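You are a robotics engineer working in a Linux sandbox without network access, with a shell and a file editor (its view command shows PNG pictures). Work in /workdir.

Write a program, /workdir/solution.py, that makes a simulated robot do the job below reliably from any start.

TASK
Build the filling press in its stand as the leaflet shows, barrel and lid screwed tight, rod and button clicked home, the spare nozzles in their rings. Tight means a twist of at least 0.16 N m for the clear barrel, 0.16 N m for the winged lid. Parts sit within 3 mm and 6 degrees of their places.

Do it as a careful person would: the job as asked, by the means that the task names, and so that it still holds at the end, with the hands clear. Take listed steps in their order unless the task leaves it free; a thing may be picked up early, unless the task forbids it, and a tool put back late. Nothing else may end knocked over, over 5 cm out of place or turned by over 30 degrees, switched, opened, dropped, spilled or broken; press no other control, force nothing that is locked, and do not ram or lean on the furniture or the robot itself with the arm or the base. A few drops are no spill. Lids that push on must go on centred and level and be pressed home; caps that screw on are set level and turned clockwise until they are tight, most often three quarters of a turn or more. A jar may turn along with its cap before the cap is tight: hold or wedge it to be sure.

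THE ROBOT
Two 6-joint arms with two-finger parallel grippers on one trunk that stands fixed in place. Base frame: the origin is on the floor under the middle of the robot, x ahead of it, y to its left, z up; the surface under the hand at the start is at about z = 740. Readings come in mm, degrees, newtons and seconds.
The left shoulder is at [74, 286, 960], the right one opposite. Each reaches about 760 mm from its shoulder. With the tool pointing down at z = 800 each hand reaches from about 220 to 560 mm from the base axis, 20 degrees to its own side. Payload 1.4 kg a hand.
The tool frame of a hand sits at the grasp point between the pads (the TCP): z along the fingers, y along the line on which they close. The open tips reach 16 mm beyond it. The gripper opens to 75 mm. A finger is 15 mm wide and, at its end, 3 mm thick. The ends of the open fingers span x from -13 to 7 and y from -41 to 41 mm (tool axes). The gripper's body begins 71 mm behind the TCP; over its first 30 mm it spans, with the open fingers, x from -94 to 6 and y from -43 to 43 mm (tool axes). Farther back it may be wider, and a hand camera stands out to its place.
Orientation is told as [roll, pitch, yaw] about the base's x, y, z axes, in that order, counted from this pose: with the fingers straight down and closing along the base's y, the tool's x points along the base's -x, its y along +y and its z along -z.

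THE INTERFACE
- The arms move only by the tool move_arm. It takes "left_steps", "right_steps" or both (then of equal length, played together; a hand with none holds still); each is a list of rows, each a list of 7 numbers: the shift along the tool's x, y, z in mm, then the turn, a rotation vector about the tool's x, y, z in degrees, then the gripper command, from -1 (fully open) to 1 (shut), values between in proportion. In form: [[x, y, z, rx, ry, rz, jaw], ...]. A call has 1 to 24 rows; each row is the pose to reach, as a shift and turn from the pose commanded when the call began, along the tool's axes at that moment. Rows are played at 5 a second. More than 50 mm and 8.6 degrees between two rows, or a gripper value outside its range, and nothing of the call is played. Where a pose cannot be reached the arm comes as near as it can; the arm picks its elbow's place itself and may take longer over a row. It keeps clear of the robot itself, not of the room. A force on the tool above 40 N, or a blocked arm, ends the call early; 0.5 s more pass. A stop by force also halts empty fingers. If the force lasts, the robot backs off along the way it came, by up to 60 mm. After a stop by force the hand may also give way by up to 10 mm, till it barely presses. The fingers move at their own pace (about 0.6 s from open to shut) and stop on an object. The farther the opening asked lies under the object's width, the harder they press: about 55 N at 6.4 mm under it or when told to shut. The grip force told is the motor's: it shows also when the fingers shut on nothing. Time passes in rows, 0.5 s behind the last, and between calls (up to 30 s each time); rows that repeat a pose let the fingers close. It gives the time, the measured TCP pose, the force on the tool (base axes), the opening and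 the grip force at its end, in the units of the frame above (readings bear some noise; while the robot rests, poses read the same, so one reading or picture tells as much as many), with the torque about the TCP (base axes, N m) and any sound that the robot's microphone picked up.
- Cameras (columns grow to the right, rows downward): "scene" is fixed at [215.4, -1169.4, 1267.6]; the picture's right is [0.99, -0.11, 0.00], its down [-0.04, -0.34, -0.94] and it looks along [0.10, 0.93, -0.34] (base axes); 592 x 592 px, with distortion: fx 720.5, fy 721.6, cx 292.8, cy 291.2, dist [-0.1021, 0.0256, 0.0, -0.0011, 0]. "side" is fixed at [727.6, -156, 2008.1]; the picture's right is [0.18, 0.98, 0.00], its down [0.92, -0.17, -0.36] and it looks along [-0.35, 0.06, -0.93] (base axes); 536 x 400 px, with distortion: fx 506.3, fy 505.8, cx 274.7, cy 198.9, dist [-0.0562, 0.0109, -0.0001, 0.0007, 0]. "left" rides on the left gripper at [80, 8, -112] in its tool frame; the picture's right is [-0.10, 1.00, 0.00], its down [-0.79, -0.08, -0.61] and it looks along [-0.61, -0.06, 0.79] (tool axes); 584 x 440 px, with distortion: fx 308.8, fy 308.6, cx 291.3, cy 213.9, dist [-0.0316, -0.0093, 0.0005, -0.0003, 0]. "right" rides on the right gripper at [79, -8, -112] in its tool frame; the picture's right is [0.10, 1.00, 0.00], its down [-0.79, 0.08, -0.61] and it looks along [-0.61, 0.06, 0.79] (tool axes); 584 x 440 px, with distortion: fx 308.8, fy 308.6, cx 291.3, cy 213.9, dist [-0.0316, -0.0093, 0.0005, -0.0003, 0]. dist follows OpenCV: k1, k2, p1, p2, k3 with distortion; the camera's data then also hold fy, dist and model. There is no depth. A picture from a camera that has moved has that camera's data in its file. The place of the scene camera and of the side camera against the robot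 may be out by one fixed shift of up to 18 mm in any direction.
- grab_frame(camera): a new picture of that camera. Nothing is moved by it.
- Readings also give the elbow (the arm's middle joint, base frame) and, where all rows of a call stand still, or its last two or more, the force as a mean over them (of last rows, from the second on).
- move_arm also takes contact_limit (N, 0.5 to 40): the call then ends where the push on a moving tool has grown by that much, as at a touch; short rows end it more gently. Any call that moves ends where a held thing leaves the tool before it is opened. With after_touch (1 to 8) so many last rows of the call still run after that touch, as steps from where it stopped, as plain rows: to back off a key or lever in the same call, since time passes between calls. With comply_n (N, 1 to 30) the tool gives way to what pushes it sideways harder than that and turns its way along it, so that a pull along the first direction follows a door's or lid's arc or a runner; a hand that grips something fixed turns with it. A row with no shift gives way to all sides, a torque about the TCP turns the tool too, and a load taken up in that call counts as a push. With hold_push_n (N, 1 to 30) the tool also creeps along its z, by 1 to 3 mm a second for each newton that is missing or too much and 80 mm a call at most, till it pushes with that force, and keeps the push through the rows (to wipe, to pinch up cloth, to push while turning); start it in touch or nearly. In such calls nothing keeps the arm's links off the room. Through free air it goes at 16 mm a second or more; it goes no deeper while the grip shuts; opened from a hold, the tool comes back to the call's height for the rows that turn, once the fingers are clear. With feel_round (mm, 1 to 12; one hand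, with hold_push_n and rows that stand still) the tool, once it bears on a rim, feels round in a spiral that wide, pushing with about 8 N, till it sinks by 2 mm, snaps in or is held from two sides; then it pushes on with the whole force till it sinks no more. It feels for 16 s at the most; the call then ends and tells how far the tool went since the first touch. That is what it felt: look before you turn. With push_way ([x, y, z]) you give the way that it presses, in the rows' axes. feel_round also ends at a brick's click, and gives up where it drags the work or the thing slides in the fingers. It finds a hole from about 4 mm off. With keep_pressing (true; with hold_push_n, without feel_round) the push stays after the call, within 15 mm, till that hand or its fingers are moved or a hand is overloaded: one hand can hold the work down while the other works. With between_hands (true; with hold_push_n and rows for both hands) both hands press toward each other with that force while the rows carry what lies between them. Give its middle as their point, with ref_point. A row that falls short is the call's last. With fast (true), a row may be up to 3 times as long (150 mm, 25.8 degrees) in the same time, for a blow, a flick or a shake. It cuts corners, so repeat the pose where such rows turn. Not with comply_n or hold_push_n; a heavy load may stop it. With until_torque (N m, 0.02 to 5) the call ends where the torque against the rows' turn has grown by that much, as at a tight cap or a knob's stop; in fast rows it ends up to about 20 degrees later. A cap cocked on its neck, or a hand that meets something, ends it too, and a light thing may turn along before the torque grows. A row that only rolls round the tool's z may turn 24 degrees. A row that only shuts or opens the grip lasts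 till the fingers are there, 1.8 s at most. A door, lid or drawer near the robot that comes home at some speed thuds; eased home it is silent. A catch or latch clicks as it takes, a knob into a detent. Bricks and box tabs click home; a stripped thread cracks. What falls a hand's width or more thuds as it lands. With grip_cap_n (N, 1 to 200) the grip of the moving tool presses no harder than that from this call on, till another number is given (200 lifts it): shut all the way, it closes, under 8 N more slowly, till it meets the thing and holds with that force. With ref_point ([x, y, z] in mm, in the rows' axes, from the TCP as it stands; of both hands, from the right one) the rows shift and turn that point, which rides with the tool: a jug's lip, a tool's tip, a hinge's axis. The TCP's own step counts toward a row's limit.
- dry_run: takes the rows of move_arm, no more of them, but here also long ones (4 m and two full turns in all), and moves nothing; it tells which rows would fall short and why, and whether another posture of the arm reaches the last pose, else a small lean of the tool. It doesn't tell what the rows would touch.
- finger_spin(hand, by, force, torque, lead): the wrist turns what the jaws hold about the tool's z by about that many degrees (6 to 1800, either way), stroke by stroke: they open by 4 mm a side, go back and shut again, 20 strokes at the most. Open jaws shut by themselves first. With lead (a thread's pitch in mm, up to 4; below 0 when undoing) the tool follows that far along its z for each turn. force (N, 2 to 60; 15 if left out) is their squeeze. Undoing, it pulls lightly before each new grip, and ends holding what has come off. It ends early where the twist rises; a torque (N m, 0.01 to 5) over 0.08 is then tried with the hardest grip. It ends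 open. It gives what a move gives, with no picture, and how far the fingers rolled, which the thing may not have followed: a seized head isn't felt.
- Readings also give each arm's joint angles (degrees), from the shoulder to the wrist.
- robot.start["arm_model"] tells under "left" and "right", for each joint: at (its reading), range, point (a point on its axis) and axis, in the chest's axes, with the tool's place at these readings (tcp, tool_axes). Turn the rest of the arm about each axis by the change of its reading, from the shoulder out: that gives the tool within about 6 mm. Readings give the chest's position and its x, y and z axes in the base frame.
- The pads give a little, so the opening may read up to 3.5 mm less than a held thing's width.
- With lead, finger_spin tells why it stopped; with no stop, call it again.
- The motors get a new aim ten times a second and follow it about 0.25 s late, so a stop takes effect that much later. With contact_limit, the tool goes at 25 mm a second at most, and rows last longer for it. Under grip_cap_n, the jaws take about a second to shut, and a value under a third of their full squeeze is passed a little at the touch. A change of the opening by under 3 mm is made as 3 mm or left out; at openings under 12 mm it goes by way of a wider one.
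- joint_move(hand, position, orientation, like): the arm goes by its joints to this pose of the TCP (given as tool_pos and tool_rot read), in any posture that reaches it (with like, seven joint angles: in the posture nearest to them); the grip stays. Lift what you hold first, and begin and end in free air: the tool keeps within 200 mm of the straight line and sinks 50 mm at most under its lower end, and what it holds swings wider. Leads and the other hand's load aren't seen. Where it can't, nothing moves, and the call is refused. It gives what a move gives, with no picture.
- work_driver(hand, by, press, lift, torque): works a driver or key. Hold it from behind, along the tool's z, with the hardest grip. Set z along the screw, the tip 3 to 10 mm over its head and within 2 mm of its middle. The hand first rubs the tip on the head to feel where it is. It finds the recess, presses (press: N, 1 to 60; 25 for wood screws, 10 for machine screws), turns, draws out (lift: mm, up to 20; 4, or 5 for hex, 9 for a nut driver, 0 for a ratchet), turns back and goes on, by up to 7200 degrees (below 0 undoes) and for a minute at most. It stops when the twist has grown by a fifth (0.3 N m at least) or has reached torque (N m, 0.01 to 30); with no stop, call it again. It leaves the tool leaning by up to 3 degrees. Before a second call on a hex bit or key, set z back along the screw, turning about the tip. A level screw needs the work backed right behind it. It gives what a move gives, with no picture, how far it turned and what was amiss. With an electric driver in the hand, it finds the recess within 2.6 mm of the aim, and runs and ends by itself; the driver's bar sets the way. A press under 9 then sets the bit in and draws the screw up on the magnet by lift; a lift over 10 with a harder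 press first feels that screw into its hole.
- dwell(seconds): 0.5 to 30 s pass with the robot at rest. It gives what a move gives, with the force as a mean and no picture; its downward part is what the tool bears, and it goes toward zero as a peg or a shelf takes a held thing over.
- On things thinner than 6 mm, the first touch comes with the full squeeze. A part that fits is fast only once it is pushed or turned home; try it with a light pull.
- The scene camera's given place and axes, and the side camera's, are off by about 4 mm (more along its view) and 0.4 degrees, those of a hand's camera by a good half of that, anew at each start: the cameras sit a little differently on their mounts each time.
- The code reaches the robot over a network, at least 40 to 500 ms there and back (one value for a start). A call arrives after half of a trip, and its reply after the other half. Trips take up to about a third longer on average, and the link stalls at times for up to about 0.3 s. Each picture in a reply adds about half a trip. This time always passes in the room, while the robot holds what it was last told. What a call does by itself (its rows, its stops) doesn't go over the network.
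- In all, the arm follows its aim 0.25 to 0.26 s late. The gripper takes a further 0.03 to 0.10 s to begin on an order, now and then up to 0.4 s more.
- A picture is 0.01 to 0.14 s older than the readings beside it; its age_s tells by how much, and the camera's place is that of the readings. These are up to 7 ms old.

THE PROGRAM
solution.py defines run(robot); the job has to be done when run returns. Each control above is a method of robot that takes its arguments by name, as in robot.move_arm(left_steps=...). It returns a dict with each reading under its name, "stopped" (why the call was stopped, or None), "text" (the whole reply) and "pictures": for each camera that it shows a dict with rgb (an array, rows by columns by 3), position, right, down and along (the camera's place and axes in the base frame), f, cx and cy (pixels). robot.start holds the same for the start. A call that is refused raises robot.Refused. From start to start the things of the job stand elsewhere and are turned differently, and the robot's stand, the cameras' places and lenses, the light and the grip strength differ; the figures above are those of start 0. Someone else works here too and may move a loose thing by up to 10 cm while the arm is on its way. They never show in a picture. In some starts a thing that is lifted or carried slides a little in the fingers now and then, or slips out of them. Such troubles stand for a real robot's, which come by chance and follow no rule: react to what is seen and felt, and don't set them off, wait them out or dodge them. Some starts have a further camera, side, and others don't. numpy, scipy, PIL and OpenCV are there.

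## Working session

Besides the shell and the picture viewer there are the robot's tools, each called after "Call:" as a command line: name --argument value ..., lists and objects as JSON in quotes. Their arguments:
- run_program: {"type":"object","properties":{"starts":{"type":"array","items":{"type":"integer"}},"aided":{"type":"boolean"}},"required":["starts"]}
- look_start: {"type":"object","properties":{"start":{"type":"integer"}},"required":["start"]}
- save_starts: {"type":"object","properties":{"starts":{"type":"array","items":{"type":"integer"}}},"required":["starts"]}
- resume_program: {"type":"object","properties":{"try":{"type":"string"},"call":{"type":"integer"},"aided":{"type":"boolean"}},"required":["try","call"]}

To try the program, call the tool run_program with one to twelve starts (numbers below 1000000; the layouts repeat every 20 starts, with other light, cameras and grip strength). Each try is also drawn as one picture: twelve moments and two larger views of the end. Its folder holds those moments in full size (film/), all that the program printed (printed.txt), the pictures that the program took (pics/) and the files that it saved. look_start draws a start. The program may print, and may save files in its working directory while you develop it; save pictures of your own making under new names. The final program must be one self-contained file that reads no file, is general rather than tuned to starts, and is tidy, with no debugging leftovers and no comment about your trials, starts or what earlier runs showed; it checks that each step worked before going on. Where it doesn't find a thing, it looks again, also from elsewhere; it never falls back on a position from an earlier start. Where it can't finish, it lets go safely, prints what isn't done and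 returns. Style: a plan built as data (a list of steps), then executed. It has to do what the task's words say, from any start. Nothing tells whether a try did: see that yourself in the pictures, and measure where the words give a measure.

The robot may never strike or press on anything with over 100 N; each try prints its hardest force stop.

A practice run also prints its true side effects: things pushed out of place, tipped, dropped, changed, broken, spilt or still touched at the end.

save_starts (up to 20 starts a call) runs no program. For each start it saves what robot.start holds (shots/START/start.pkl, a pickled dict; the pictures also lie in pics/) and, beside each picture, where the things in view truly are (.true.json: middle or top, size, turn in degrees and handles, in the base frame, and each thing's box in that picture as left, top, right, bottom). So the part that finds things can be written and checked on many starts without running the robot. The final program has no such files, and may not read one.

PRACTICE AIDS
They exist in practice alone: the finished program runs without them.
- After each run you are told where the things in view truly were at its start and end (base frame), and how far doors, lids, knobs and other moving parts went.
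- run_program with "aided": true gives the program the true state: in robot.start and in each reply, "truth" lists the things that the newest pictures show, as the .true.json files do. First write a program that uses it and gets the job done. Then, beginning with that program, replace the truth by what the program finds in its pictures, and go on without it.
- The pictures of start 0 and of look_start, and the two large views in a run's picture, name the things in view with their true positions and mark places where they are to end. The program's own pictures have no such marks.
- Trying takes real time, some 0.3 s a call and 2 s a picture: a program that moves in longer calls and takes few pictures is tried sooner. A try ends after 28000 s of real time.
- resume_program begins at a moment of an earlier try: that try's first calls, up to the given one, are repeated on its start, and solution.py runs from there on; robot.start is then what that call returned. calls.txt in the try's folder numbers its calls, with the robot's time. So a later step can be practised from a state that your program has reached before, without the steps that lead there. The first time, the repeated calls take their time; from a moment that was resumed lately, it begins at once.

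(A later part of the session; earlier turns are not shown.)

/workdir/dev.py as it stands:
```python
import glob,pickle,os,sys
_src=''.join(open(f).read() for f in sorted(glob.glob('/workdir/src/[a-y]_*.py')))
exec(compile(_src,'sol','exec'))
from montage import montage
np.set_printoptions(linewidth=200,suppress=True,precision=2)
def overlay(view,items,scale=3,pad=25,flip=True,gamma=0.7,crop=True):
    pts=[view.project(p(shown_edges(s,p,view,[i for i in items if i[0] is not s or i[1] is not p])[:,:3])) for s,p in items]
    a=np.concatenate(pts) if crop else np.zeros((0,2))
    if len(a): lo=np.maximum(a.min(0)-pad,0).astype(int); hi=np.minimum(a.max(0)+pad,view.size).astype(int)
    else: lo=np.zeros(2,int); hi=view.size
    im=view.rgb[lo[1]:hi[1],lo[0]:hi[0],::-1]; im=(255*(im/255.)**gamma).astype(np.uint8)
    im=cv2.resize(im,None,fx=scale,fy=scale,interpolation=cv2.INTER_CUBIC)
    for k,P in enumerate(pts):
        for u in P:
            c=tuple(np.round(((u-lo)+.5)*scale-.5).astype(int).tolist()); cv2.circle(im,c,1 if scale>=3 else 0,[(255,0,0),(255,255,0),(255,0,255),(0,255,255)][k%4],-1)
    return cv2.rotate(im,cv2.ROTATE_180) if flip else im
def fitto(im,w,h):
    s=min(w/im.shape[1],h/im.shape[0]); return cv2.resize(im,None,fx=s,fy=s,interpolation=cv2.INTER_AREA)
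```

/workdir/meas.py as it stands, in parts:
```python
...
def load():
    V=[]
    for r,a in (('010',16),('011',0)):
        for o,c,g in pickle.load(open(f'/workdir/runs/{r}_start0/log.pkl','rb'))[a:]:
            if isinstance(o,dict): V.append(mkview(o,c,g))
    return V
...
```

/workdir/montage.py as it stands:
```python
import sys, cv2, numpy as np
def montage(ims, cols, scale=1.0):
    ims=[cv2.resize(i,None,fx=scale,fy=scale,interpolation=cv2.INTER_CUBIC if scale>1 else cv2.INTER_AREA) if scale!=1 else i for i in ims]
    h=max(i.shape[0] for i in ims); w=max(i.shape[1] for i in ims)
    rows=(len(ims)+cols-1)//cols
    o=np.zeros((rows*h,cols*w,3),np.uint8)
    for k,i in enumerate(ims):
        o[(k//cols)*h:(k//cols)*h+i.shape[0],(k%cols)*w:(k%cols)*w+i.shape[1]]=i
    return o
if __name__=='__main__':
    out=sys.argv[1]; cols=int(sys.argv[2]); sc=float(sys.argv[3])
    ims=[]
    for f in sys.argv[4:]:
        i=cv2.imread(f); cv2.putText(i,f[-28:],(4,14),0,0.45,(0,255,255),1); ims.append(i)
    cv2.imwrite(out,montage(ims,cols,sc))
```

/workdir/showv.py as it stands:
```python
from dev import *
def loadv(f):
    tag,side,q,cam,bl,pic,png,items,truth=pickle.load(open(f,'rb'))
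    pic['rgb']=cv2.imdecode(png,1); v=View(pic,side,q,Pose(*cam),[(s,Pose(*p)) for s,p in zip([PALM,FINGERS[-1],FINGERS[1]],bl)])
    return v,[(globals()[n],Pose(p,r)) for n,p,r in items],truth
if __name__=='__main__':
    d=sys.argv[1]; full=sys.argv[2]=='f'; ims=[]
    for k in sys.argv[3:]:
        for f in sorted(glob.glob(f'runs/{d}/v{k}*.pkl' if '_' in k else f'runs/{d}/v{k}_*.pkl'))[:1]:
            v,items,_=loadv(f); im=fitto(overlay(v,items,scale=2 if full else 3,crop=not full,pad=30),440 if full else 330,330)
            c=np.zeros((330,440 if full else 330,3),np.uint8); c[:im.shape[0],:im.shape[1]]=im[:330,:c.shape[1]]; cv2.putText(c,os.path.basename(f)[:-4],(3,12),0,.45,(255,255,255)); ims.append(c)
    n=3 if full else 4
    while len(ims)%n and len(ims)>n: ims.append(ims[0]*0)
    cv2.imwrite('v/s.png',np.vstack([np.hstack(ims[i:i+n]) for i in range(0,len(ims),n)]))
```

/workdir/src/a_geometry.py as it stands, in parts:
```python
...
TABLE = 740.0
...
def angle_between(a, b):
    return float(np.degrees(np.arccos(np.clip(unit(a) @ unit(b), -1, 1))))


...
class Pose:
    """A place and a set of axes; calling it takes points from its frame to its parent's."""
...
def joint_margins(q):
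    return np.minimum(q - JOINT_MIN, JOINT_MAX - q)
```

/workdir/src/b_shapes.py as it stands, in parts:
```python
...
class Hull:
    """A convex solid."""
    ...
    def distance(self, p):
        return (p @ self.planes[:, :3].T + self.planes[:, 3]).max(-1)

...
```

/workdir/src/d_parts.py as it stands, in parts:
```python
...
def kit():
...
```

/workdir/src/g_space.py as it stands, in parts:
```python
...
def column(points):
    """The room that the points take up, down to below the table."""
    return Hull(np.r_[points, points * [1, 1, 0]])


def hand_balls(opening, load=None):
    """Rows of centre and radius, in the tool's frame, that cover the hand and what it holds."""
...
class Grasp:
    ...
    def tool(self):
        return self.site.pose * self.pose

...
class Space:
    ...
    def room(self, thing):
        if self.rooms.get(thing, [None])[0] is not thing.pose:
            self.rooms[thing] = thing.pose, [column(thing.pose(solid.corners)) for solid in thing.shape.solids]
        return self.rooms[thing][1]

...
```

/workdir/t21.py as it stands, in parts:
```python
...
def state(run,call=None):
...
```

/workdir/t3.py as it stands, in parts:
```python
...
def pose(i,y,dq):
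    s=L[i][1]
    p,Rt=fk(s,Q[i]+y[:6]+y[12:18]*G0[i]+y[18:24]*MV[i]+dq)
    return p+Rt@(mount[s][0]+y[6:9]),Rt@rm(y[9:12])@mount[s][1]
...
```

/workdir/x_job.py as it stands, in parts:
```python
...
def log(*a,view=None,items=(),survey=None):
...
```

View /workdir/v/s.png

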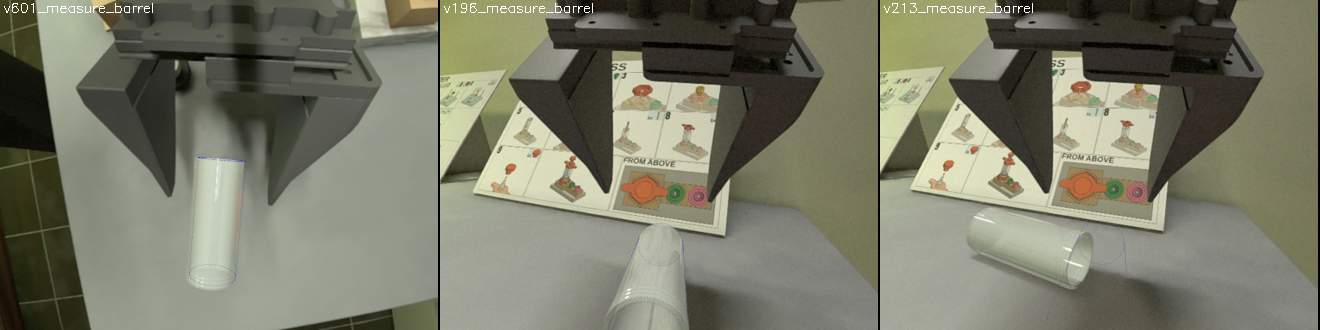

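```bash
cd /workdir && cat > t77.py <<'E'
from t21 import *
for run,c0,c1 in (('065_start75',601,607),('064_start68',196,204)):
    j=state(run,c1); S0=pickle.load(open(f'runs/{run}/st{c0}.pkl','rb'))
    cs=sorted(int(os.path.basename(f)[2:-4]) for f in glob.glob(f'runs/{run}/st*.pkl')); S2=pickle.load(open(f'runs/{run}/st{[c for c in cs if c>c1][2]}.pkl','rb'))
    arm=j.arms['right']; tool=j.calibration.tool('right',arm.aim); print(run,'aim',tool.pos,'lean',angle_between(tool.axis,-Z),arm.opening)
    balls=hand_balls(arm.opening); P=tool(balls[:,:3])
    print(' table',(P[:,2]-TABLE-balls[:,3]).min().round(1),balls[(P[:,2]-TABLE-balls[:,3]).argmin()], 'body',(P[:,2]-TABLE-balls[:,3])[:14].round(0))
    for t in j.things.values():
        if t.pose:
            d=np.min([h.distance(P) for h in j.space.room(t)],0)-balls[:,3]
            if d.min()<30: print(' ',t.name,d.min().round(1),balls[d.argmin()],t.pose(t.shape.centre).round(0),S0['truth'][t.name]['centre'],S2['truth'][t.name]['centre'])
    for h in j.space.leaflets: print('  leaflet',(h.distance(P)-balls[:,3]).min())
    print(' q',arm.aim,joint_margins(arm.aim))
E
python3 t77.py; grep -E "^(20[0-4]|19[7-9]) " runs/064_start68/calls.txt; grep -E "^60[1-8] " runs/065_start75/calls.txt
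```

```text
065_start75 aim [ 377.35 -216.67  761.14] lean 38.269421944087924 60.8
 table 6.5 [ -3.5 -32.2  13.5   1.8] body [ 17.  17.  17.  37.  37.  37.  57.  57.  57.  43.  76. 106. 124. 131.]
  block 25.6 [ -44.    0. -120.   45.] [316.  37. 756.] [314.0, 37.0, 756.0] [314.0, 37.0, 756.0]
  piston 1.6 [-76.  28. -84.  23.] [ 357. -111.  751.] [357.0, -110.0, 751.0] [354.0, -110.0, 751.0]
  barrel 7.8 [ -3.5 -32.2  13.5   1.8] [ 370. -249.  761.] [371.0, -246.0, 760.0] [371.0, -246.0, 760.0]
  leaflet 389.2886674675117
  leaflet 211.0444545982368
 q [ 32.12  61.96  79.83  68.   115.37 -37.55] [140.88  56.04  57.83  20.    62.63  80.45]
064_start68 aim [583.18 -96.81 761.45] lean 43.927430275897905 60.8
 table 5.9 [ 5.5 32.2 13.5  1.8] body [112. 112. 111.  90.  89.  89.  67.  67.  67.  93. 124.  72.  52.  19.]
  stand 25.3 [  80.    0. -112.   28.] [ 362. -172.  765.] [367.0, -160.0, 765.0] [367.0, -160.0, 765.0]
  lid 25.5 [ -2.  -40.4 -38.   10. ] [ 553. -185.  752.] [560.0, -185.0, 751.0] [560.0, -185.0, 751.0]
  barrel 9.2 [ 5.5 32.2 13.5  1.8] [600. -92. 761.] [607.0, -92.0, 760.0] [622.0, -29.0, 760.0]
  leaflet 117.92245176158302
 q [22.12 52.14 89.65 -7.34 94.93  7.25] [150.88  65.86  67.65  80.66  83.07 110.75]
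197 302.6 s move_arm
198 303.5 s move_arm
199 304.5 s move_arm
200 305.8 s move_arm
201 307.2 s move_arm
202 308.6 s move_arm
203 309.9 s move_arm
204 311.3 s move_arm
601 1012.1 s grab_frame
602 1014.4 s move_arm
603 1015.9 s move_arm
604 1017.2 s move_arm
605 1018.5 s move_arm
606 1019.8 s move_arm
607 1021.1 s move_arm
608 1022.0 s joint_move
```

```bash
cd /workdir && cat > solution.py <<'E'
import cv2
def run(robot):
    for c in ('scene','side','right'):
        try:
            r=robot.grab_frame(camera=c); cv2.imwrite(f'z_{c}.png',r['pictures'][c]['rgb'][...,::-1])
            if c=='scene': print([(t['name'],t['centre']) for t in r['truth']][:14])
        except Exception as e: print(c,e)
    print(robot.start['text'][:900])
E
```

```text
(no output)
```

Call:
resume_program --try "064_start68" --call 201 --aided true

```text
start 68: the program ran to its end; ended at 307 s after 3 calls; force stops 0; side effects: fp barrel is still touched; picture: runs/067_start68/film.png
truly, at the start (base frame, mm): press stand middle [367.0, -160.0, 765.0], turned -75.0 degrees; nozzle ring middle [639.0, 85.0, 747.0], turned 171.0 degrees; pink nozzle middle [368.0, 298.0, 759.0], turned -5.0 degrees; yellow nozzle middle [448.0, 177.0, 750.0], turned 14.0 degrees; green nozzle middle [421.0, 236.0, 759.0], turned 173.0 degrees; piston middle [363.0, 77.0, 751.0], turned 99.0 degrees; clear barrel middle [607.0, -92.0, 760.0], turned -165.0 degrees; plunger rod middle [430.0, 4.0, 798.0], turned -95.0 degrees; winged lid middle [560.0, -185.0, 751.0], turned -41.0 degrees; thumb button middle [552.0, 292.0, 752.0], turned -96.0 degrees; drying block middle [436.0, 70.0, 756.0], turned -95.0 degrees; green felt pen middle [447.0, 464.0, 758.0], turned -90.0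 degrees; pen rest middle [447.0, 459.0, 749.0], turned -90.0 degrees; crank handle middle [347.0, 510.0, 756.0], turned -90.0 degrees
truly, at the end (base frame, mm): press stand middle [367.0, -160.0, 765.0], turned -75.0 degrees; nozzle ring middle [356.0, -122.0, 791.0], turned 166.0 degrees; pink nozzle middle [383.0, -219.0, 779.0], turned -144.0 degrees; yellow nozzle middle [357.0, -121.0, 782.0], turned -106.0 degrees; green nozzle middle [372.0, -178.0, 779.0], turned 128.0 degrees; piston middle [363.0, 77.0, 751.0], turned 99.0 degrees; clear barrel middle [621.0, -30.0, 760.0], turned -7.0 degrees; plunger rod middle [430.0, 4.0, 798.0], turned -95.0 degrees; winged lid middle [560.0, -185.0, 751.0], turned -41.0 degrees; thumb button middle [552.0, 292.0, 752.0], turned -96.0 degrees; drying block middle [436.0, 70.0, 756.0], turned -95.0 degrees; crank handle middle [347.0, 510.0, 756.0], turned -90.0 degrees; leaflet middle [832.0, 84.0, 873.0], turned -87.0 degrees; rubber chuck middle [347.0, 575.0, 750.0], turned -90.0 degrees; green felt pen middle [447.0, 464.0, 758.0], turned -90.0 degrees; pen rest middle [447.0, 459.0, 749.0], turned -90.0 degrees
[('press stand', [367.0, -160.0, 765.0]), ('nozzle ring', [356.0, -122.0, 791.0]), ('pink nozzle', [383.0, -219.0, 779.0]), ('yellow nozzle', [357.0, -121.0, 782.0]), ('green nozzle', [372.0, -178.0, 779.0]), ('piston', [363.0, 77.0, 751.0]), ('clear barrel', [621.0, -30.0, 760.0]), ('plunger rod', [430.0, 4.0, 798.0]), ('winged lid', [560.0, -185.0, 751.0]), ('thumb button', [552.0, 292.0, 752.0]), ('drying block', [436.0, 70.0, 756.0]), ('crank handle', [347.0, 510.0, 756.0]), ('leaflet', [832.0, 84.0, 873.0]), ('rubber chuck', [347.0, 575.0, 750.0])]
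time_s: 307.2
left_tool_pos: [269.8, 449.0, 996.6]
left_tool_rot: [-0.2, 0.2, -0.1]
left_ft_force: [0.9, -0.1, 0.1]
left_torque: [0.02, 0.0, 0.05]
left_grip_width: 38.4
left_grip_force: 0.0
left_joint angles: [-30.4, 5.2, 0.0, 95.4, 79.7, 89.9, -30.6]
left_elbow: [98.0, 322.0, 1223.2]
right_tool_pos: [603.3, -87.5, 793.3]
right_tool_rot: [4.4, -50.0, 10.4]
right_ft_force: [-2.3, -0.9, 5.0]
right_torque: [0.08, 0.04, 0.01]
right_grip_width: 61.2
right_grip_force: 0.1
right_joint angles: [22.1, 50.2, 0.0, 89.4, -9.5, 94.6, 7.5]
right_elbow: [267.0, -216.0, 1129.0]
right joints allow a turn about the tool's z of: [110.0, -120.0]
chest position: [-0.1, -0.1, 960.2]
chest axes: [[1.0, 0.0, 0.0001], [0.0, 1.0, 0.0], [-0.0001, 0.0, 1.0]]
```

```bash
cd /workdir && ls runs/067_start68 && python3 - <<'E'
import cv2,numpy as np,os
d='runs/067_start68/'
ims=[cv2.imread(d+f'z_{c}.png') for c in ('scene','side') if os.path.exists(d+f'z_{c}.png')]
ims=[cv2.resize(i,None,fx=800/i.shape[0],fy=800/i.shape[0]) for i in ims]
cv2.imwrite('v/s.png',np.hstack(ims))
E
```

```text
calls.txt
film
film.png
pics
printed.txt
solution.py
z_right.png
z_scene.png
z_side.png
```

View /workdir/v/s.png

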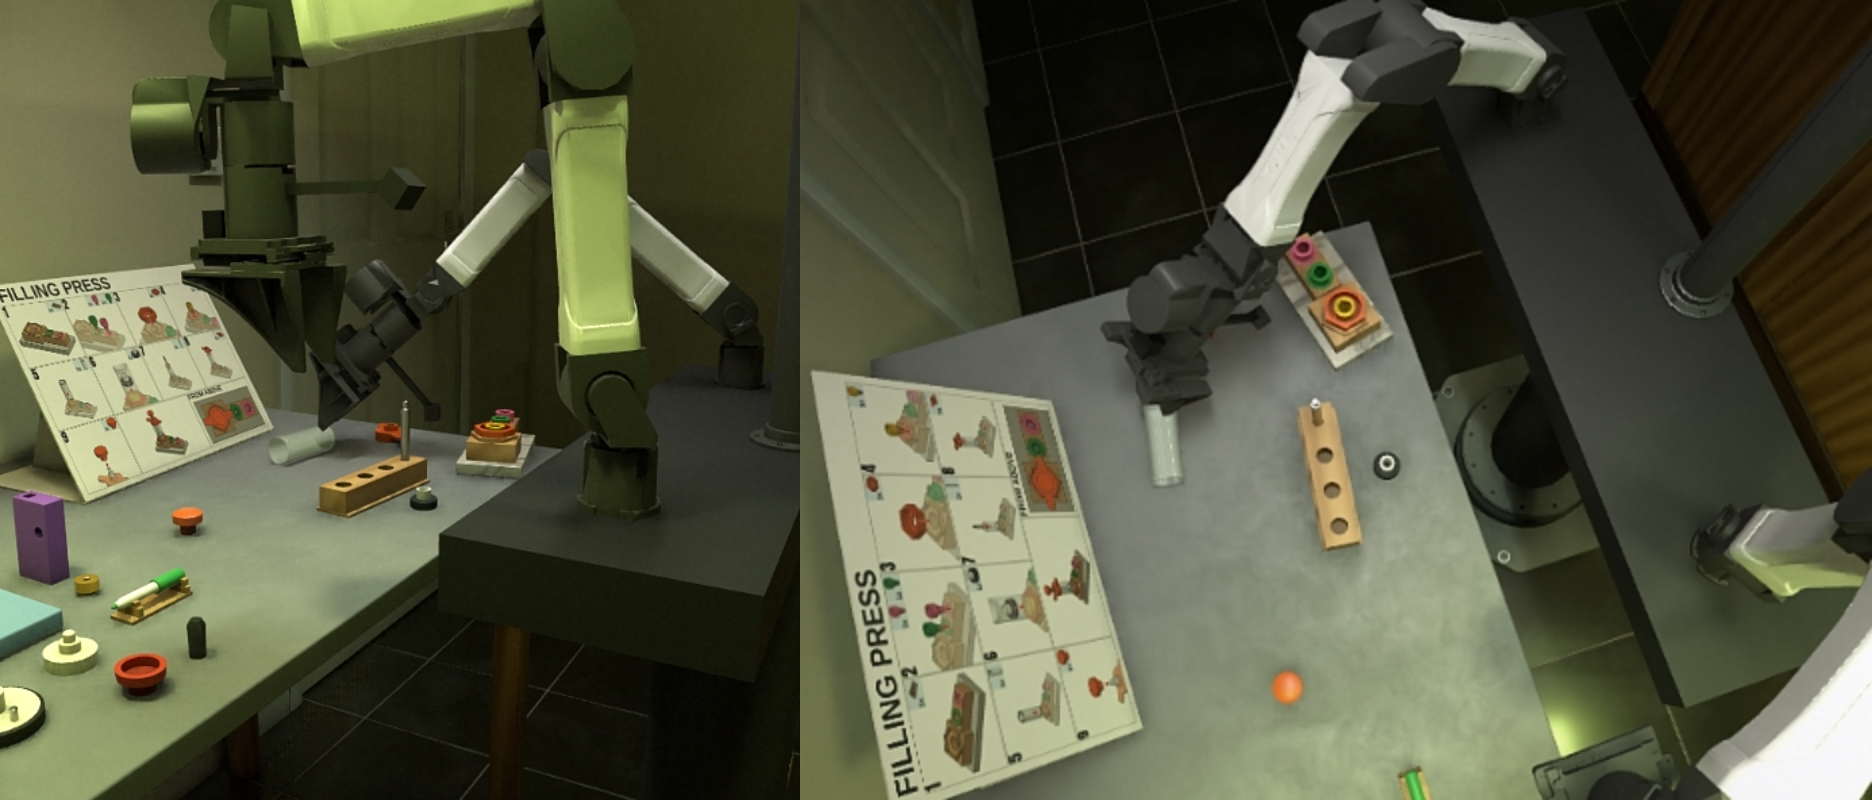

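```bash
cd /workdir && grep -l -E "random|rng" t*.py lay.py surv.py; cat lay.py | head -40; cat dev.py; ls shots | head -50
```

```text
t19.py
t36.py
from surv import *
def truth(k):
    T={}
    for f in glob.glob(f"shots/{k}/pics/*.true.json"):
        j=json.load(open(f)); j=j.get('things',j) if isinstance(j,dict) else j
        for t in j: T[NAMES.get(t['name'],t['name'])]=t
    return T
if __name__=='__main__':
    ims=[]
    for k in range(20):
        T=truth(k); im=np.full((330,400,3),255,np.uint8)
        px=lambda p:(np.array([200-p[1]/2.4+10,345-(p[0]-130)/2.3])).astype(int)
        for n,t in T.items():
            c=np.array(t['centre'],float); s=t.get('size',[20,20,20])
            col={'green nozzle':(0,160,0),'pink nozzle':(200,100,255),'yellow nozzle':(0,200,220),'ring':(0,80,220),'lid':(0,0,200),'button':(0,120,255),'piston':(120,0,120),'barrel':(200,150,0),'stand':(40,90,140),'block':(60,120,170),'rod':(0,0,0)}.get(n,(150,150,150))
            if n=='barrel': s=[100,41]
            pts=np.array([px(c+turn_z(t['yaw'])@[a*s[0]/2,b*s[1]/2,0]) for a,b in((1,1),(1,-1),(-1,-1),(-1,1))])
            cv2.polylines(im,[pts],True,col,2 if col!=(150,150,150) else 1)
            if n=='stand': cv2.circle(im,tuple(px(c+turn_z(t['yaw'])@[-41,0,0]).tolist()),9,col,1)
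            if t.get('tilt',0)>20 and n!='barrel' and col!=(150,150,150): cv2.putText(im,str(round(t['tilt'])),tuple(px(c).tolist()),0,.4,(0,0,0))
        for s in (1,-1): cv2.circle(im,tuple(px([150,300*s]).tolist()),4,(0,0,0),-1)
        cv2.putText(im,str(k),(3,14),0,.5,(0,0,0)); cv2.rectangle(im,(0,0),(399,329),(0,0,0))
        ims.append(im)
    cv2.imwrite('v/lay.png',np.vstack([np.hstack(ims[i:i+5]) for i in range(0,20,5)]))
    print(truth(2)['yellow nozzle'],truth(2)['leaflet'],truth(2)['barrel'])
import glob,pickle,os,sys
_src=''.join(open(f).read() for f in sorted(glob.glob('/workdir/src/[a-y]_*.py')))
exec(compile(_src,'sol','exec'))
from montage import montage
np.set_printoptions(linewidth=200,suppress=True,precision=2)
def overlay(view,items,scale=3,pad=25,flip=True,gamma=0.7,crop=True):
    pts=[view.project(p(shown_edges(s,p,view,[i for i in items if i[0] is not s or i[1] is not p])[:,:3])) for s,p in items]
    a=np.concatenate(pts) if crop else np.zeros((0,2))
    if len(a): lo=np.maximum(a.min(0)-pad,0).astype(int); hi=np.minimum(a.max(0)+pad,view.size).astype(int)
    else: lo=np.zeros(2,int); hi=view.size
    im=view.rgb[lo[1]:hi[1],lo[0]:hi[0],::-1]; im=(255*(im/255.)**gamma).astype(np.uint8)
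    im=cv2.resize(im,None,fx=scale,fy=scale,interpolation=cv2.INTER_CUBIC)
    for k,P in enumerate(pts):
        for u in P:
            c=tuple(np.round(((u-lo)+.5)*scale-.5).astype(int).tolist()); cv2.circle(im,c,1 if scale>=3 else 0,[(255,0,0),(255,255,0),(255,0,255),(0,255,255)][k%4],-1)
    return cv2.rotate(im,cv2.ROTATE_180) if flip else im
def fitto(im,w,h):
    s=min(w/im.shape[1],h/im.shape[0]); return cv2.resize(im,None,fx=s,fy=s,interpolation=cv2.INTER_AREA)
0
1
10
11
12
13
14
15
16
17
18
19
2
3
4
5
6
7
8
9
```

```bash
cd /workdir && cat t36.py; python3 lay.py | cut -c1-900
```

```text
from showv import *
import dev
def make(span,thr=1.8):
    def contrast(self,pixels,normals,offsets):
        points = pixels[:, None] + normals[:, None] * offsets[None, :, None]
        across, along = 0.75 * normals[:, None], normals[:, None, ::-1] * [1, -1]
        change = sum(self.sample(self.tone, points + across + k * along) - self.sample(self.tone, points - across + k * along) for k in span)
        return np.linalg.norm(change, axis=2) / (1.5*np.sqrt(3*len(span)) * self.sample(self.grain, pixels[:, None]))*1.8/thr
    return contrast
spans=[make((-1.2,0,1.2)),make(np.arange(-3,3.1,1.5),2.0),make(np.arange(-6,6.1,1.5),2.0),make(np.arange(-6,6.1,1.5),2.5)]
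seen=set(); rng=np.random.default_rng(0); rows=[]
for f in sorted(glob.glob('runs/0[34]*/v*_measure_barrel.pkl')):
    if int(f[5:8])<33: continue
    v,items,truth=loadv(f); p=items[0][1]; t=truth['barrel']
    d=length((p(BARREL.centre)-t['centre'])[:2]); key=(f.split('/')[1],tuple((p.pos/15).round()),v.side)
    if key in seen: continue
    seen.add(key); out=[]; fal=[]
    shifts=[turn_z(a)[:,0]*60 for a in (0,90,180,270)]
    for c in spans:
        View.contrast=c
        out.append(search_shape(BARREL,[p],v,(3,3,1.2,.2,.2,3)).match)
        fs=[search_shape(BARREL,[p.shifted(s).turned_about(p(BARREL.centre)+s,turn_z(50))],v,(6,6,2.4,.2,.2,3)) for s in shifts]
        fal.append(max([x.match for x in fs if x.count>100] or [0]))
    rows.append((d<35,*out,*fal))
    if out[0]<0.62 or d>35: print(f[5:-19],round(d),np.array(out),np.array(fal))
R=np.array(rows); T=R[R[:,0]>0]; print(len(T)); 
for q in (0,5,25,50): print(q,np.percentile(T[:,1:5],q,0),'false',np.percentile(R[:,5:],100-q,0))Traceback (most recent call last):
  File "/workdir/lay.py", line 25, in <module>
    print(truth(2)['yellow nozzle'],truth(2)['leaflet'],truth(2)['barrel'])
                                    ~~~~~~~~^^^^^^^^^^^
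KeyError: 'leaflet'
```

View /workdir/v/lay.png

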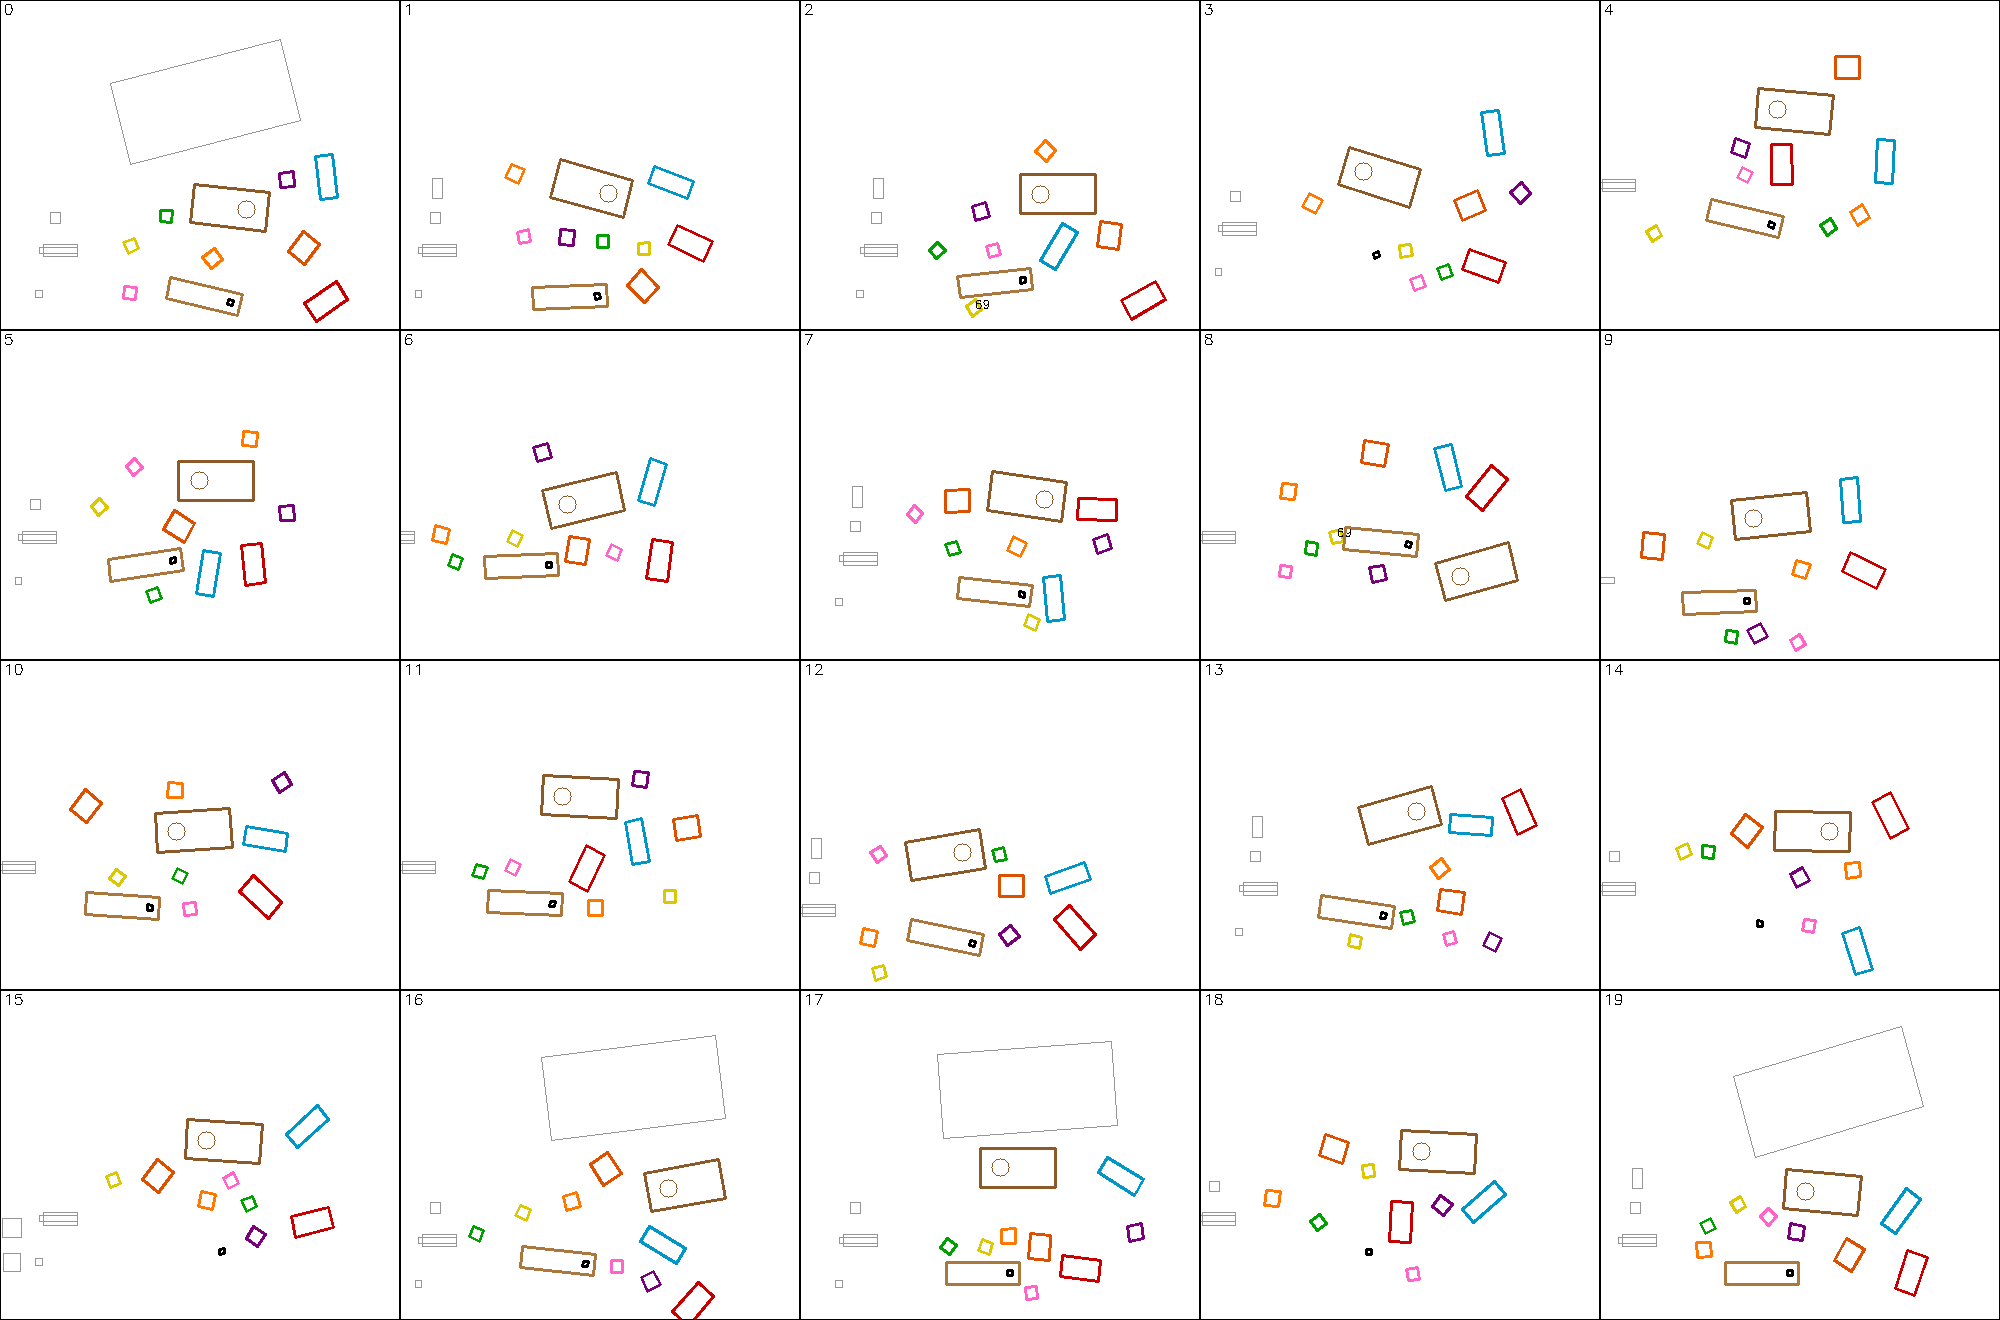

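```bash
cd /workdir && cat > t78.py <<'E'
"""collect one surveyed state per layout"""
from t21 import *
out={}
for d in sorted(glob.glob('runs/0[456]*_start*'),reverse=True):
    k=int(d.split('start')[1])%20
    if k in out or os.path.exists(d+'/origin') or not os.path.exists(d+'/log.txt'): continue
    L=[l for l in open(d+'/log.txt') if '=====' in l]
    if not L: continue
    c=int(L[0].split()[0]); f=f'{d}/st{c}.pkl'
    if not os.path.exists(f): continue
    S=pickle.load(open(f,'rb')); T=S['truth']
    ref={'green felt pen':(347,364),'crank handle':(247,410),'pen rest':(347,359),'rubber chuck':(247,475)}
    off=[np.array(T[n]['centre'][:2])-p for n,p in ref.items() if n in T]
    if not off or any(p is None for p in S['poses'].values()): continue
    out[k]=dict(run=d[5:],call=c,off=off[0],poses=S['poses'],leaflets=S['leaflets'])
pickle.dump(out,open('lays.pkl','wb'))
K=kit()
for k in sorted(out):
    o=out[k]; P={n:Pose(*p) for n,p in o['poses'].items()}
    H={n:column(P[n](K[n].shape.corners)) for n in P if n!='rod'}
    gaps=sorted((round(min(H[a].distance(P[b](K[b].shape.corners)*[1,1,0]+Z*700).min(),H[b].distance(P[a](K[a].shape.corners)*[1,1,0]+Z*700).min())),a[:3],b[:3]) for a,b in itertools.combinations(H,2))
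    print(k,o['run'],o['off'],len(o['leaflets']),[round(min(Hull(c).distance(P[n](K[n].shape.corners)).min() for n in P)) for c in o['leaflets']],gaps[:3])
for n in K:
    A=np.array([Pose(*o['poses'][n])(K[n].shape.centre)[:2]-o['off'] for o in out.values()]); B=np.array([Pose(*o['poses'][n])(K[n].shape.centre)[:2] for o in out.values()])
    print(n,A.min(0).round(),A.max(0).round(),A.std(0).round(),'abs',B.min(0).round(),B.max(0).round(),B.std(0).round())
E
python3 t78.py
```

```text
0 065_start80 [0. 0.] 2 [65, 237] [(34, 'sta', 'pis'), (38, 'sta', 'gre'), (49, 'blo', 'but')]
1 065_start81 [ 0. 50.] 1 [37] [(44, 'rin', 'yel'), (48, 'sta', 'bar'), (52, 'sta', 'gre')]
2 066_start82 [  0. -50.] 2 [28, 174] [(9, 'blo', 'yel'), (22, 'sta', 'bar'), (27, 'blo', 'bar')]
3 065_start83 [50. 50.] 1 [36] [(36, 'blo', 'yel'), (40, 'lid', 'gre'), (43, 'gre', 'pin')]
4 058_start84 [150. 100.] 1 [18] [(33, 'pis', 'pin'), (34, 'sta', 'lid'), (37, 'sta', 'pis')]
5 064_start65 [100.  50.] 1 [40] [(22, 'blo', 'rin'), (31, 'sta', 'rin'), (33, 'sta', 'but')]
6 060_start66 [100. 150.] 1 [32] [(20, 'blo', 'rin'), (25, 'blo', 'yel'), (27, 'sta', 'bar')]
7 061_start67 [50.  0.] 1 [32] [(3, 'blo', 'bar'), (16, 'bar', 'yel'), (23, 'blo', 'yel')]
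8 064_start68 [100. 100.] 1 [54] [(0, 'blo', 'yel'), (29, 'gre', 'yel'), (31, 'blo', 'pis')]
9 062_start49 [  0. 150.] 1 [22] [(33, 'blo', 'pis'), (34, 'pis', 'gre'), (42, 'blo', 'gre')]
10 062_start50 [100. 100.] 1 [30] [(15, 'sta', 'bar'), (25, 'blo', 'yel'), (34, 'sta', 'but')]
11 062_start51 [100. 100.] 1 [33] [(9, 'sta', 'bar'), (25, 'sta', 'pis'), (29, 'blo', 'gre')]
12 062_start52 [  0. 100.] 1 [38] [(34, 'rin', 'gre'), (36, 'sta', 'gre'), (43, 'sta', 'pin')]
13 064_start73 [50.  0.] 1 [46] [(23, 'blo', 'gre'), (26, 'sta', 'bar'), (30, 'blo', 'yel')]
14 064_start54 [ 50. 100.] 1 [26] [(27, 'sta', 'but'), (30, 'sta', 'rin'), (31, 'gre', 'yel')]
15 065_start75 [50.  0.] 2 [165, 36] [(31, 'sta', 'pin'), (42, 'but', 'pin'), (42, 'gre', 'pin')]
16 064_start76 [ 0. 50.] 1 [42] [(31, 'sta', 'bar'), (41, 'blo', 'pin'), (49, 'pis', 'bar')]
17 065_start77 [0. 0.] 1 [20] [(18, 'blo', 'pin'), (22, 'blo', 'yel'), (23, 'blo', 'rin')]
18 064_start58 [ 50. 100.] 1 [21] [(26, 'pis', 'bar'), (30, 'blo', 'gre'), (33, 'blo', 'lid')]
19 065_start79 [ 0. 50.] 1 [41] [(26, 'but', 'gre'), (30, 'sta', 'pin'), (35, 'blo', 'but')]
stand [ 263. -271.] [525.  42.] [55. 76.] abs [ 363. -180.] [649. 142.] [62. 81.]
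block [236. -30.] [328. 128.] [21. 37.] abs [236.  12.] [428. 220.] [50. 65.]
ring [ 262. -286.] [602. 220.] [ 86. 143.] abs [ 262. -234.] [752. 370.] [116. 165.]
lid [ 194. -298.] [523. -28.] [90. 82.] abs [ 194. -318.] [573.  72.] [113. 105.]
button [ 246. -218.] [581. 263.] [ 90. 149.] abs [ 305. -118.] [667. 413.] [ 97. 165.]
piston [ 214. -317.] [539. 126.] [ 99. 124.] abs [ 214. -299.] [639. 176.] [124. 144.]
barrel [ 190. -283.] [571. -40.] [102.  69.] abs [ 240. -283.] [621.  10.] [105.  69.]
green nozzle [ 205. -142.] [480. 279.] [ 71. 126.] abs [208. -96.] [480. 378.] [ 63. 134.]
pink nozzle [ 190. -151.] [499. 223.] [ 95. 124.] abs [190. -98.] [599. 299.] [108. 120.]
yellow nozzle [ 204. -244.] [450. 278.] [ 82. 128.] abs [ 217. -144.] [507. 378.] [ 85. 135.]
rod [227. -96.] [322.  63.] [22. 37.] abs [227. -52.] [422. 154.] [51. 64.]
```

```bash
cd /workdir && sed -n 1,75p src/e_calibration.py; sed -n 120,194p src/a_geometry.py
```

```text
# ---------------------------------------------------------------- where the arms truly are

def features(view):
    """Rays (as slopes) and descriptors of the distinct points that the gripper does not cover."""
    sift = cv2.SIFT_create(1200, contrastThreshold=0.02, enable_precise_upscale=True)
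    points, codes = sift.detectAndCompute(cv2.cvtColor(view.rgb, cv2.COLOR_RGB2GRAY), view.uncovered())
    if len(points) < 10:
        return np.zeros((0, 2)), np.zeros((0, 128))
    return view.straightened([p.pt for p in points]), np.sqrt(codes / codes.sum(1, keepdims=True))


def matching_features(first, second, first_features, second_features):
    """Pairs of feature numbers that show the same point in both views."""
    (slopes1, codes1), (slopes2, codes2) = first_features, second_features
    if min(len(codes1), len(codes2)) == 0:
        return []
    apart = np.sqrt(np.maximum(2 - 2 * codes1 @ codes2.T, 0))
    nearest = apart.argmin(1)
    clear = apart.min(1) < 0.75 * np.partition(apart, 1, axis=1)[:, 1]
    a = np.nonzero(clear & (apart.argmin(0)[nearest] == np.arange(len(nearest))))[0]
    b = nearest[a]
    rays1, rays2 = (unit(np.c_[s, np.ones(len(s))]) @ v.camera.rot.T for s, v in ((slopes1[a], first), (slopes2[b], second)))
    plausible = abs((unit(np.cross(rays1, first.camera.pos - second.camera.pos)) * rays2).sum(1)) < 0.25
    a, b = a[plausible], b[plausible]
    if len(a) < 12:
        return []
    agree = cv2.findEssentialMat(slopes1[a], slopes2[b], np.eye(3), cv2.USAC_MAGSAC, 0.999, 1 / first.focal[0])[1]
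    if agree is None or agree.sum() < 12:
        return []
    return list(zip(a[agree.ravel() > 0], b[agree.ravel() > 0]))


def feature_tracks(views):
    """Points seen in three views or more: for each sighting the view's number, the point's and the ray's slopes."""
    found = [features(view) for view in views]
    owner = np.concatenate([np.full(len(f[0]), i) for i, f in enumerate(found)])
    starts = np.searchsorted(owner, np.arange(len(views)))
    links = np.array([(starts[i] + a, starts[j] + b) for i, j in itertools.combinations(range(len(views)), 2)
                      for a, b in matching_features(views[i], views[j], found[i], found[j])], int).reshape(-1, 2)
    track = connected_components(coo_matrix((np.ones(len(links)), links.T), (len(owner),) * 2), directed=False)[1]
    sizes = np.bincount(track)
    different = np.bincount(np.unique(np.c_[track, owner], axis=0)[:, 0])
    kept = ((sizes >= 3) & (sizes == different))[track]
    return owner[kept], np.unique(track[kept], return_inverse=True)[1], np.concatenate([f[0] for f in found])[kept]


def summed(values, index, count):
    total = np.zeros((count, *values.shape[1:]))
    np.add.at(total, index, values)
    return total


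@dataclass
class Landmark:
    """A thing at rest on the table, and how it was seen: view, pose in the camera's frame, information."""
    pose: Pose
    sightings: list


class Calibration:
    """For each arm: six joint offsets, the sag of four joints per N m, the camera's shift and turn on its mount."""
    USUAL = np.r_[np.zeros(6), 0.045, 0.04, 0.45, 0.85, np.zeros(6)]
    LEEWAY = np.r_[1, 1, 1, 3, 3, 3, 0.03, 0.06, 0.2, 0.4, 2.5, 2.5, 2.5, 0.25, 0.25, 0.25]
    JITTER = 0.08
    ON_TABLE = np.array([50, 50, 0.4, 0.2, 0.2, 20])

    def __init__(self, start):
        self.mounts, self.landmarks = {}, []
        for side in SIDES:
            picture = start["pictures"][side]
            axes = Rotation.from_matrix(np.array([picture["right"], picture["down"], picture["along"]]).T).as_matrix()
            self.mounts[side] = read_pose(start, side).inverse * Pose(picture["position"], axes)
        self.values = self.prior = np.tile(self.USUAL, 2)
        self.information = np.diag(np.tile(self.LEEWAY, 2) ** -2)

TOOL_DOWN = np.diag([-1.0, 1.0, -1.0])
JOINT_MIN = np.array([-148, -88, 22, -88, 2, -118.0])
JOINT_MAX = np.array([173, 118, 175, 88, 178, 118.0])
JOINT_STIFFNESS = np.array([80, 80, 80, 10.5, 10.5, 10.5]) * np.pi / 180  # N m per degree
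SHOULDER_OUT, UPPER_ARM, FOREARM, FOREARM_OFFSET, WRIST = 20.0, 264.0, 245.0, 60.0, 74.0
TCP_FROM_WRIST = np.array([44.2, 0, 166.3])
LINK_MASSES = np.array([1.2, 1.0, 0.45, 0.9])


def arm_base(side):
    return np.array([60.0, 300.0 * SIDES[side], 960.0])


def read_pose(reply, side):
    turn = Rotation.from_euler("xyz", reply[f"{side}_tool_rot"], degrees=True).as_matrix()
    return Pose(reply[f"{side}_tool_pos"], turn @ TOOL_DOWN)


def tool_axes(heading, tilt):
    """Fingers closing level, tilted from straight down toward the heading, the camera behind them."""
    return turn_z(heading) @ turn_y(-tilt) @ TOOL_DOWN


def arm_chain(side, q):
    """The tool's pose, and a point and the direction of each joint's axis."""
    s = SIDES[side]
    rot = turn_z(-s * q[0])
    points, axes = [arm_base(side), arm_base(side) + rot[:, 0] * SHOULDER_OUT], [-s * Z]
    for angle, link in zip(q[1:4], ([0, 0, UPPER_ARM], [-FOREARM_OFFSET, 0, FOREARM], [0, 0, WRIST])):
        rot = rot @ turn_y(angle)
        axes.append(rot[:, 1])
        points.append(points[-1] + rot @ link)
    axes.append(-s * rot[:, 0])
    rot = rot @ turn_x(-s * (q[4] - 90)) @ turn_z(-s * q[5])
    axes.append(-s * rot[:, 2])
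    points.append(points[-1])
    return Pose(points[-1] + rot @ TCP_FROM_WRIST, rot), np.array(points), np.array(axes)


def forward(side, q):
    return arm_chain(side, q)[0]


def inverse(side, tool):
    """The joint angles for a tool pose, or for a stack of them; beyond reach the elbow comes out straight."""
    s = SIDES[side]
    wx, wy, wz = np.moveaxis(tool.pos - tool.rot @ TCP_FROM_WRIST - arm_base(side), -1, 0)
    swing = np.arctan2(wy, wx)
    (xx, xy, xz), (yx, yy, yz), (_, _, zz) = np.moveaxis(tool.rot, (-2, -1), (0, 1))
    cos, sin = np.cos(swing), np.sin(swing)
    pitch = np.arctan2(cos * xz + sin * yz, zz) % (2 * np.pi)
    out = np.hypot(wx, wy) - SHOULDER_OUT - WRIST * np.sin(pitch)
    up = wz - WRIST * np.cos(pitch)
    fore = np.hypot(FOREARM, FOREARM_OFFSET)
    bend = np.arccos(np.clip((out ** 2 + up ** 2 - UPPER_ARM ** 2 - fore ** 2) / (2 * UPPER_ARM * fore), -1, 1))
    shoulder = np.arctan2(out, up) - np.arctan2(fore * np.sin(bend), UPPER_ARM + fore * np.cos(bend))
    elbow = bend + np.arctan2(FOREARM_OFFSET, FOREARM)
    sideways = np.arcsin(np.clip(sin * xz - cos * yz, -1, 1))
    roll = np.arctan2(cos * yx - sin * xx, cos * yy - sin * xy)
    return np.degrees(np.stack([-s * swing, shoulder, elbow, pitch - shoulder - elbow, np.pi / 2 - s * sideways, -s * roll], -1))


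def weight_torques(side, q):
    """What the arm's own weight loads each joint with."""
    tool, points, axes = arm_chain(side, q)
    centres = np.r_[(points[1:4] + points[2:5]) / 2, [points[4] + tool.axis * 50]]
    carried = np.arange(6)[:, None] <= [1, 2, 3, 5]
    arms = ((centres - points[:, None]) * (LINK_MASSES * carried)[..., None]).sum(1)
    return (np.cross(arms, -9.81e-3 * Z) * axes).sum(1)


def joint_margins(q):
    return np.minimum(q - JOINT_MIN, JOINT_MAX - q)
```

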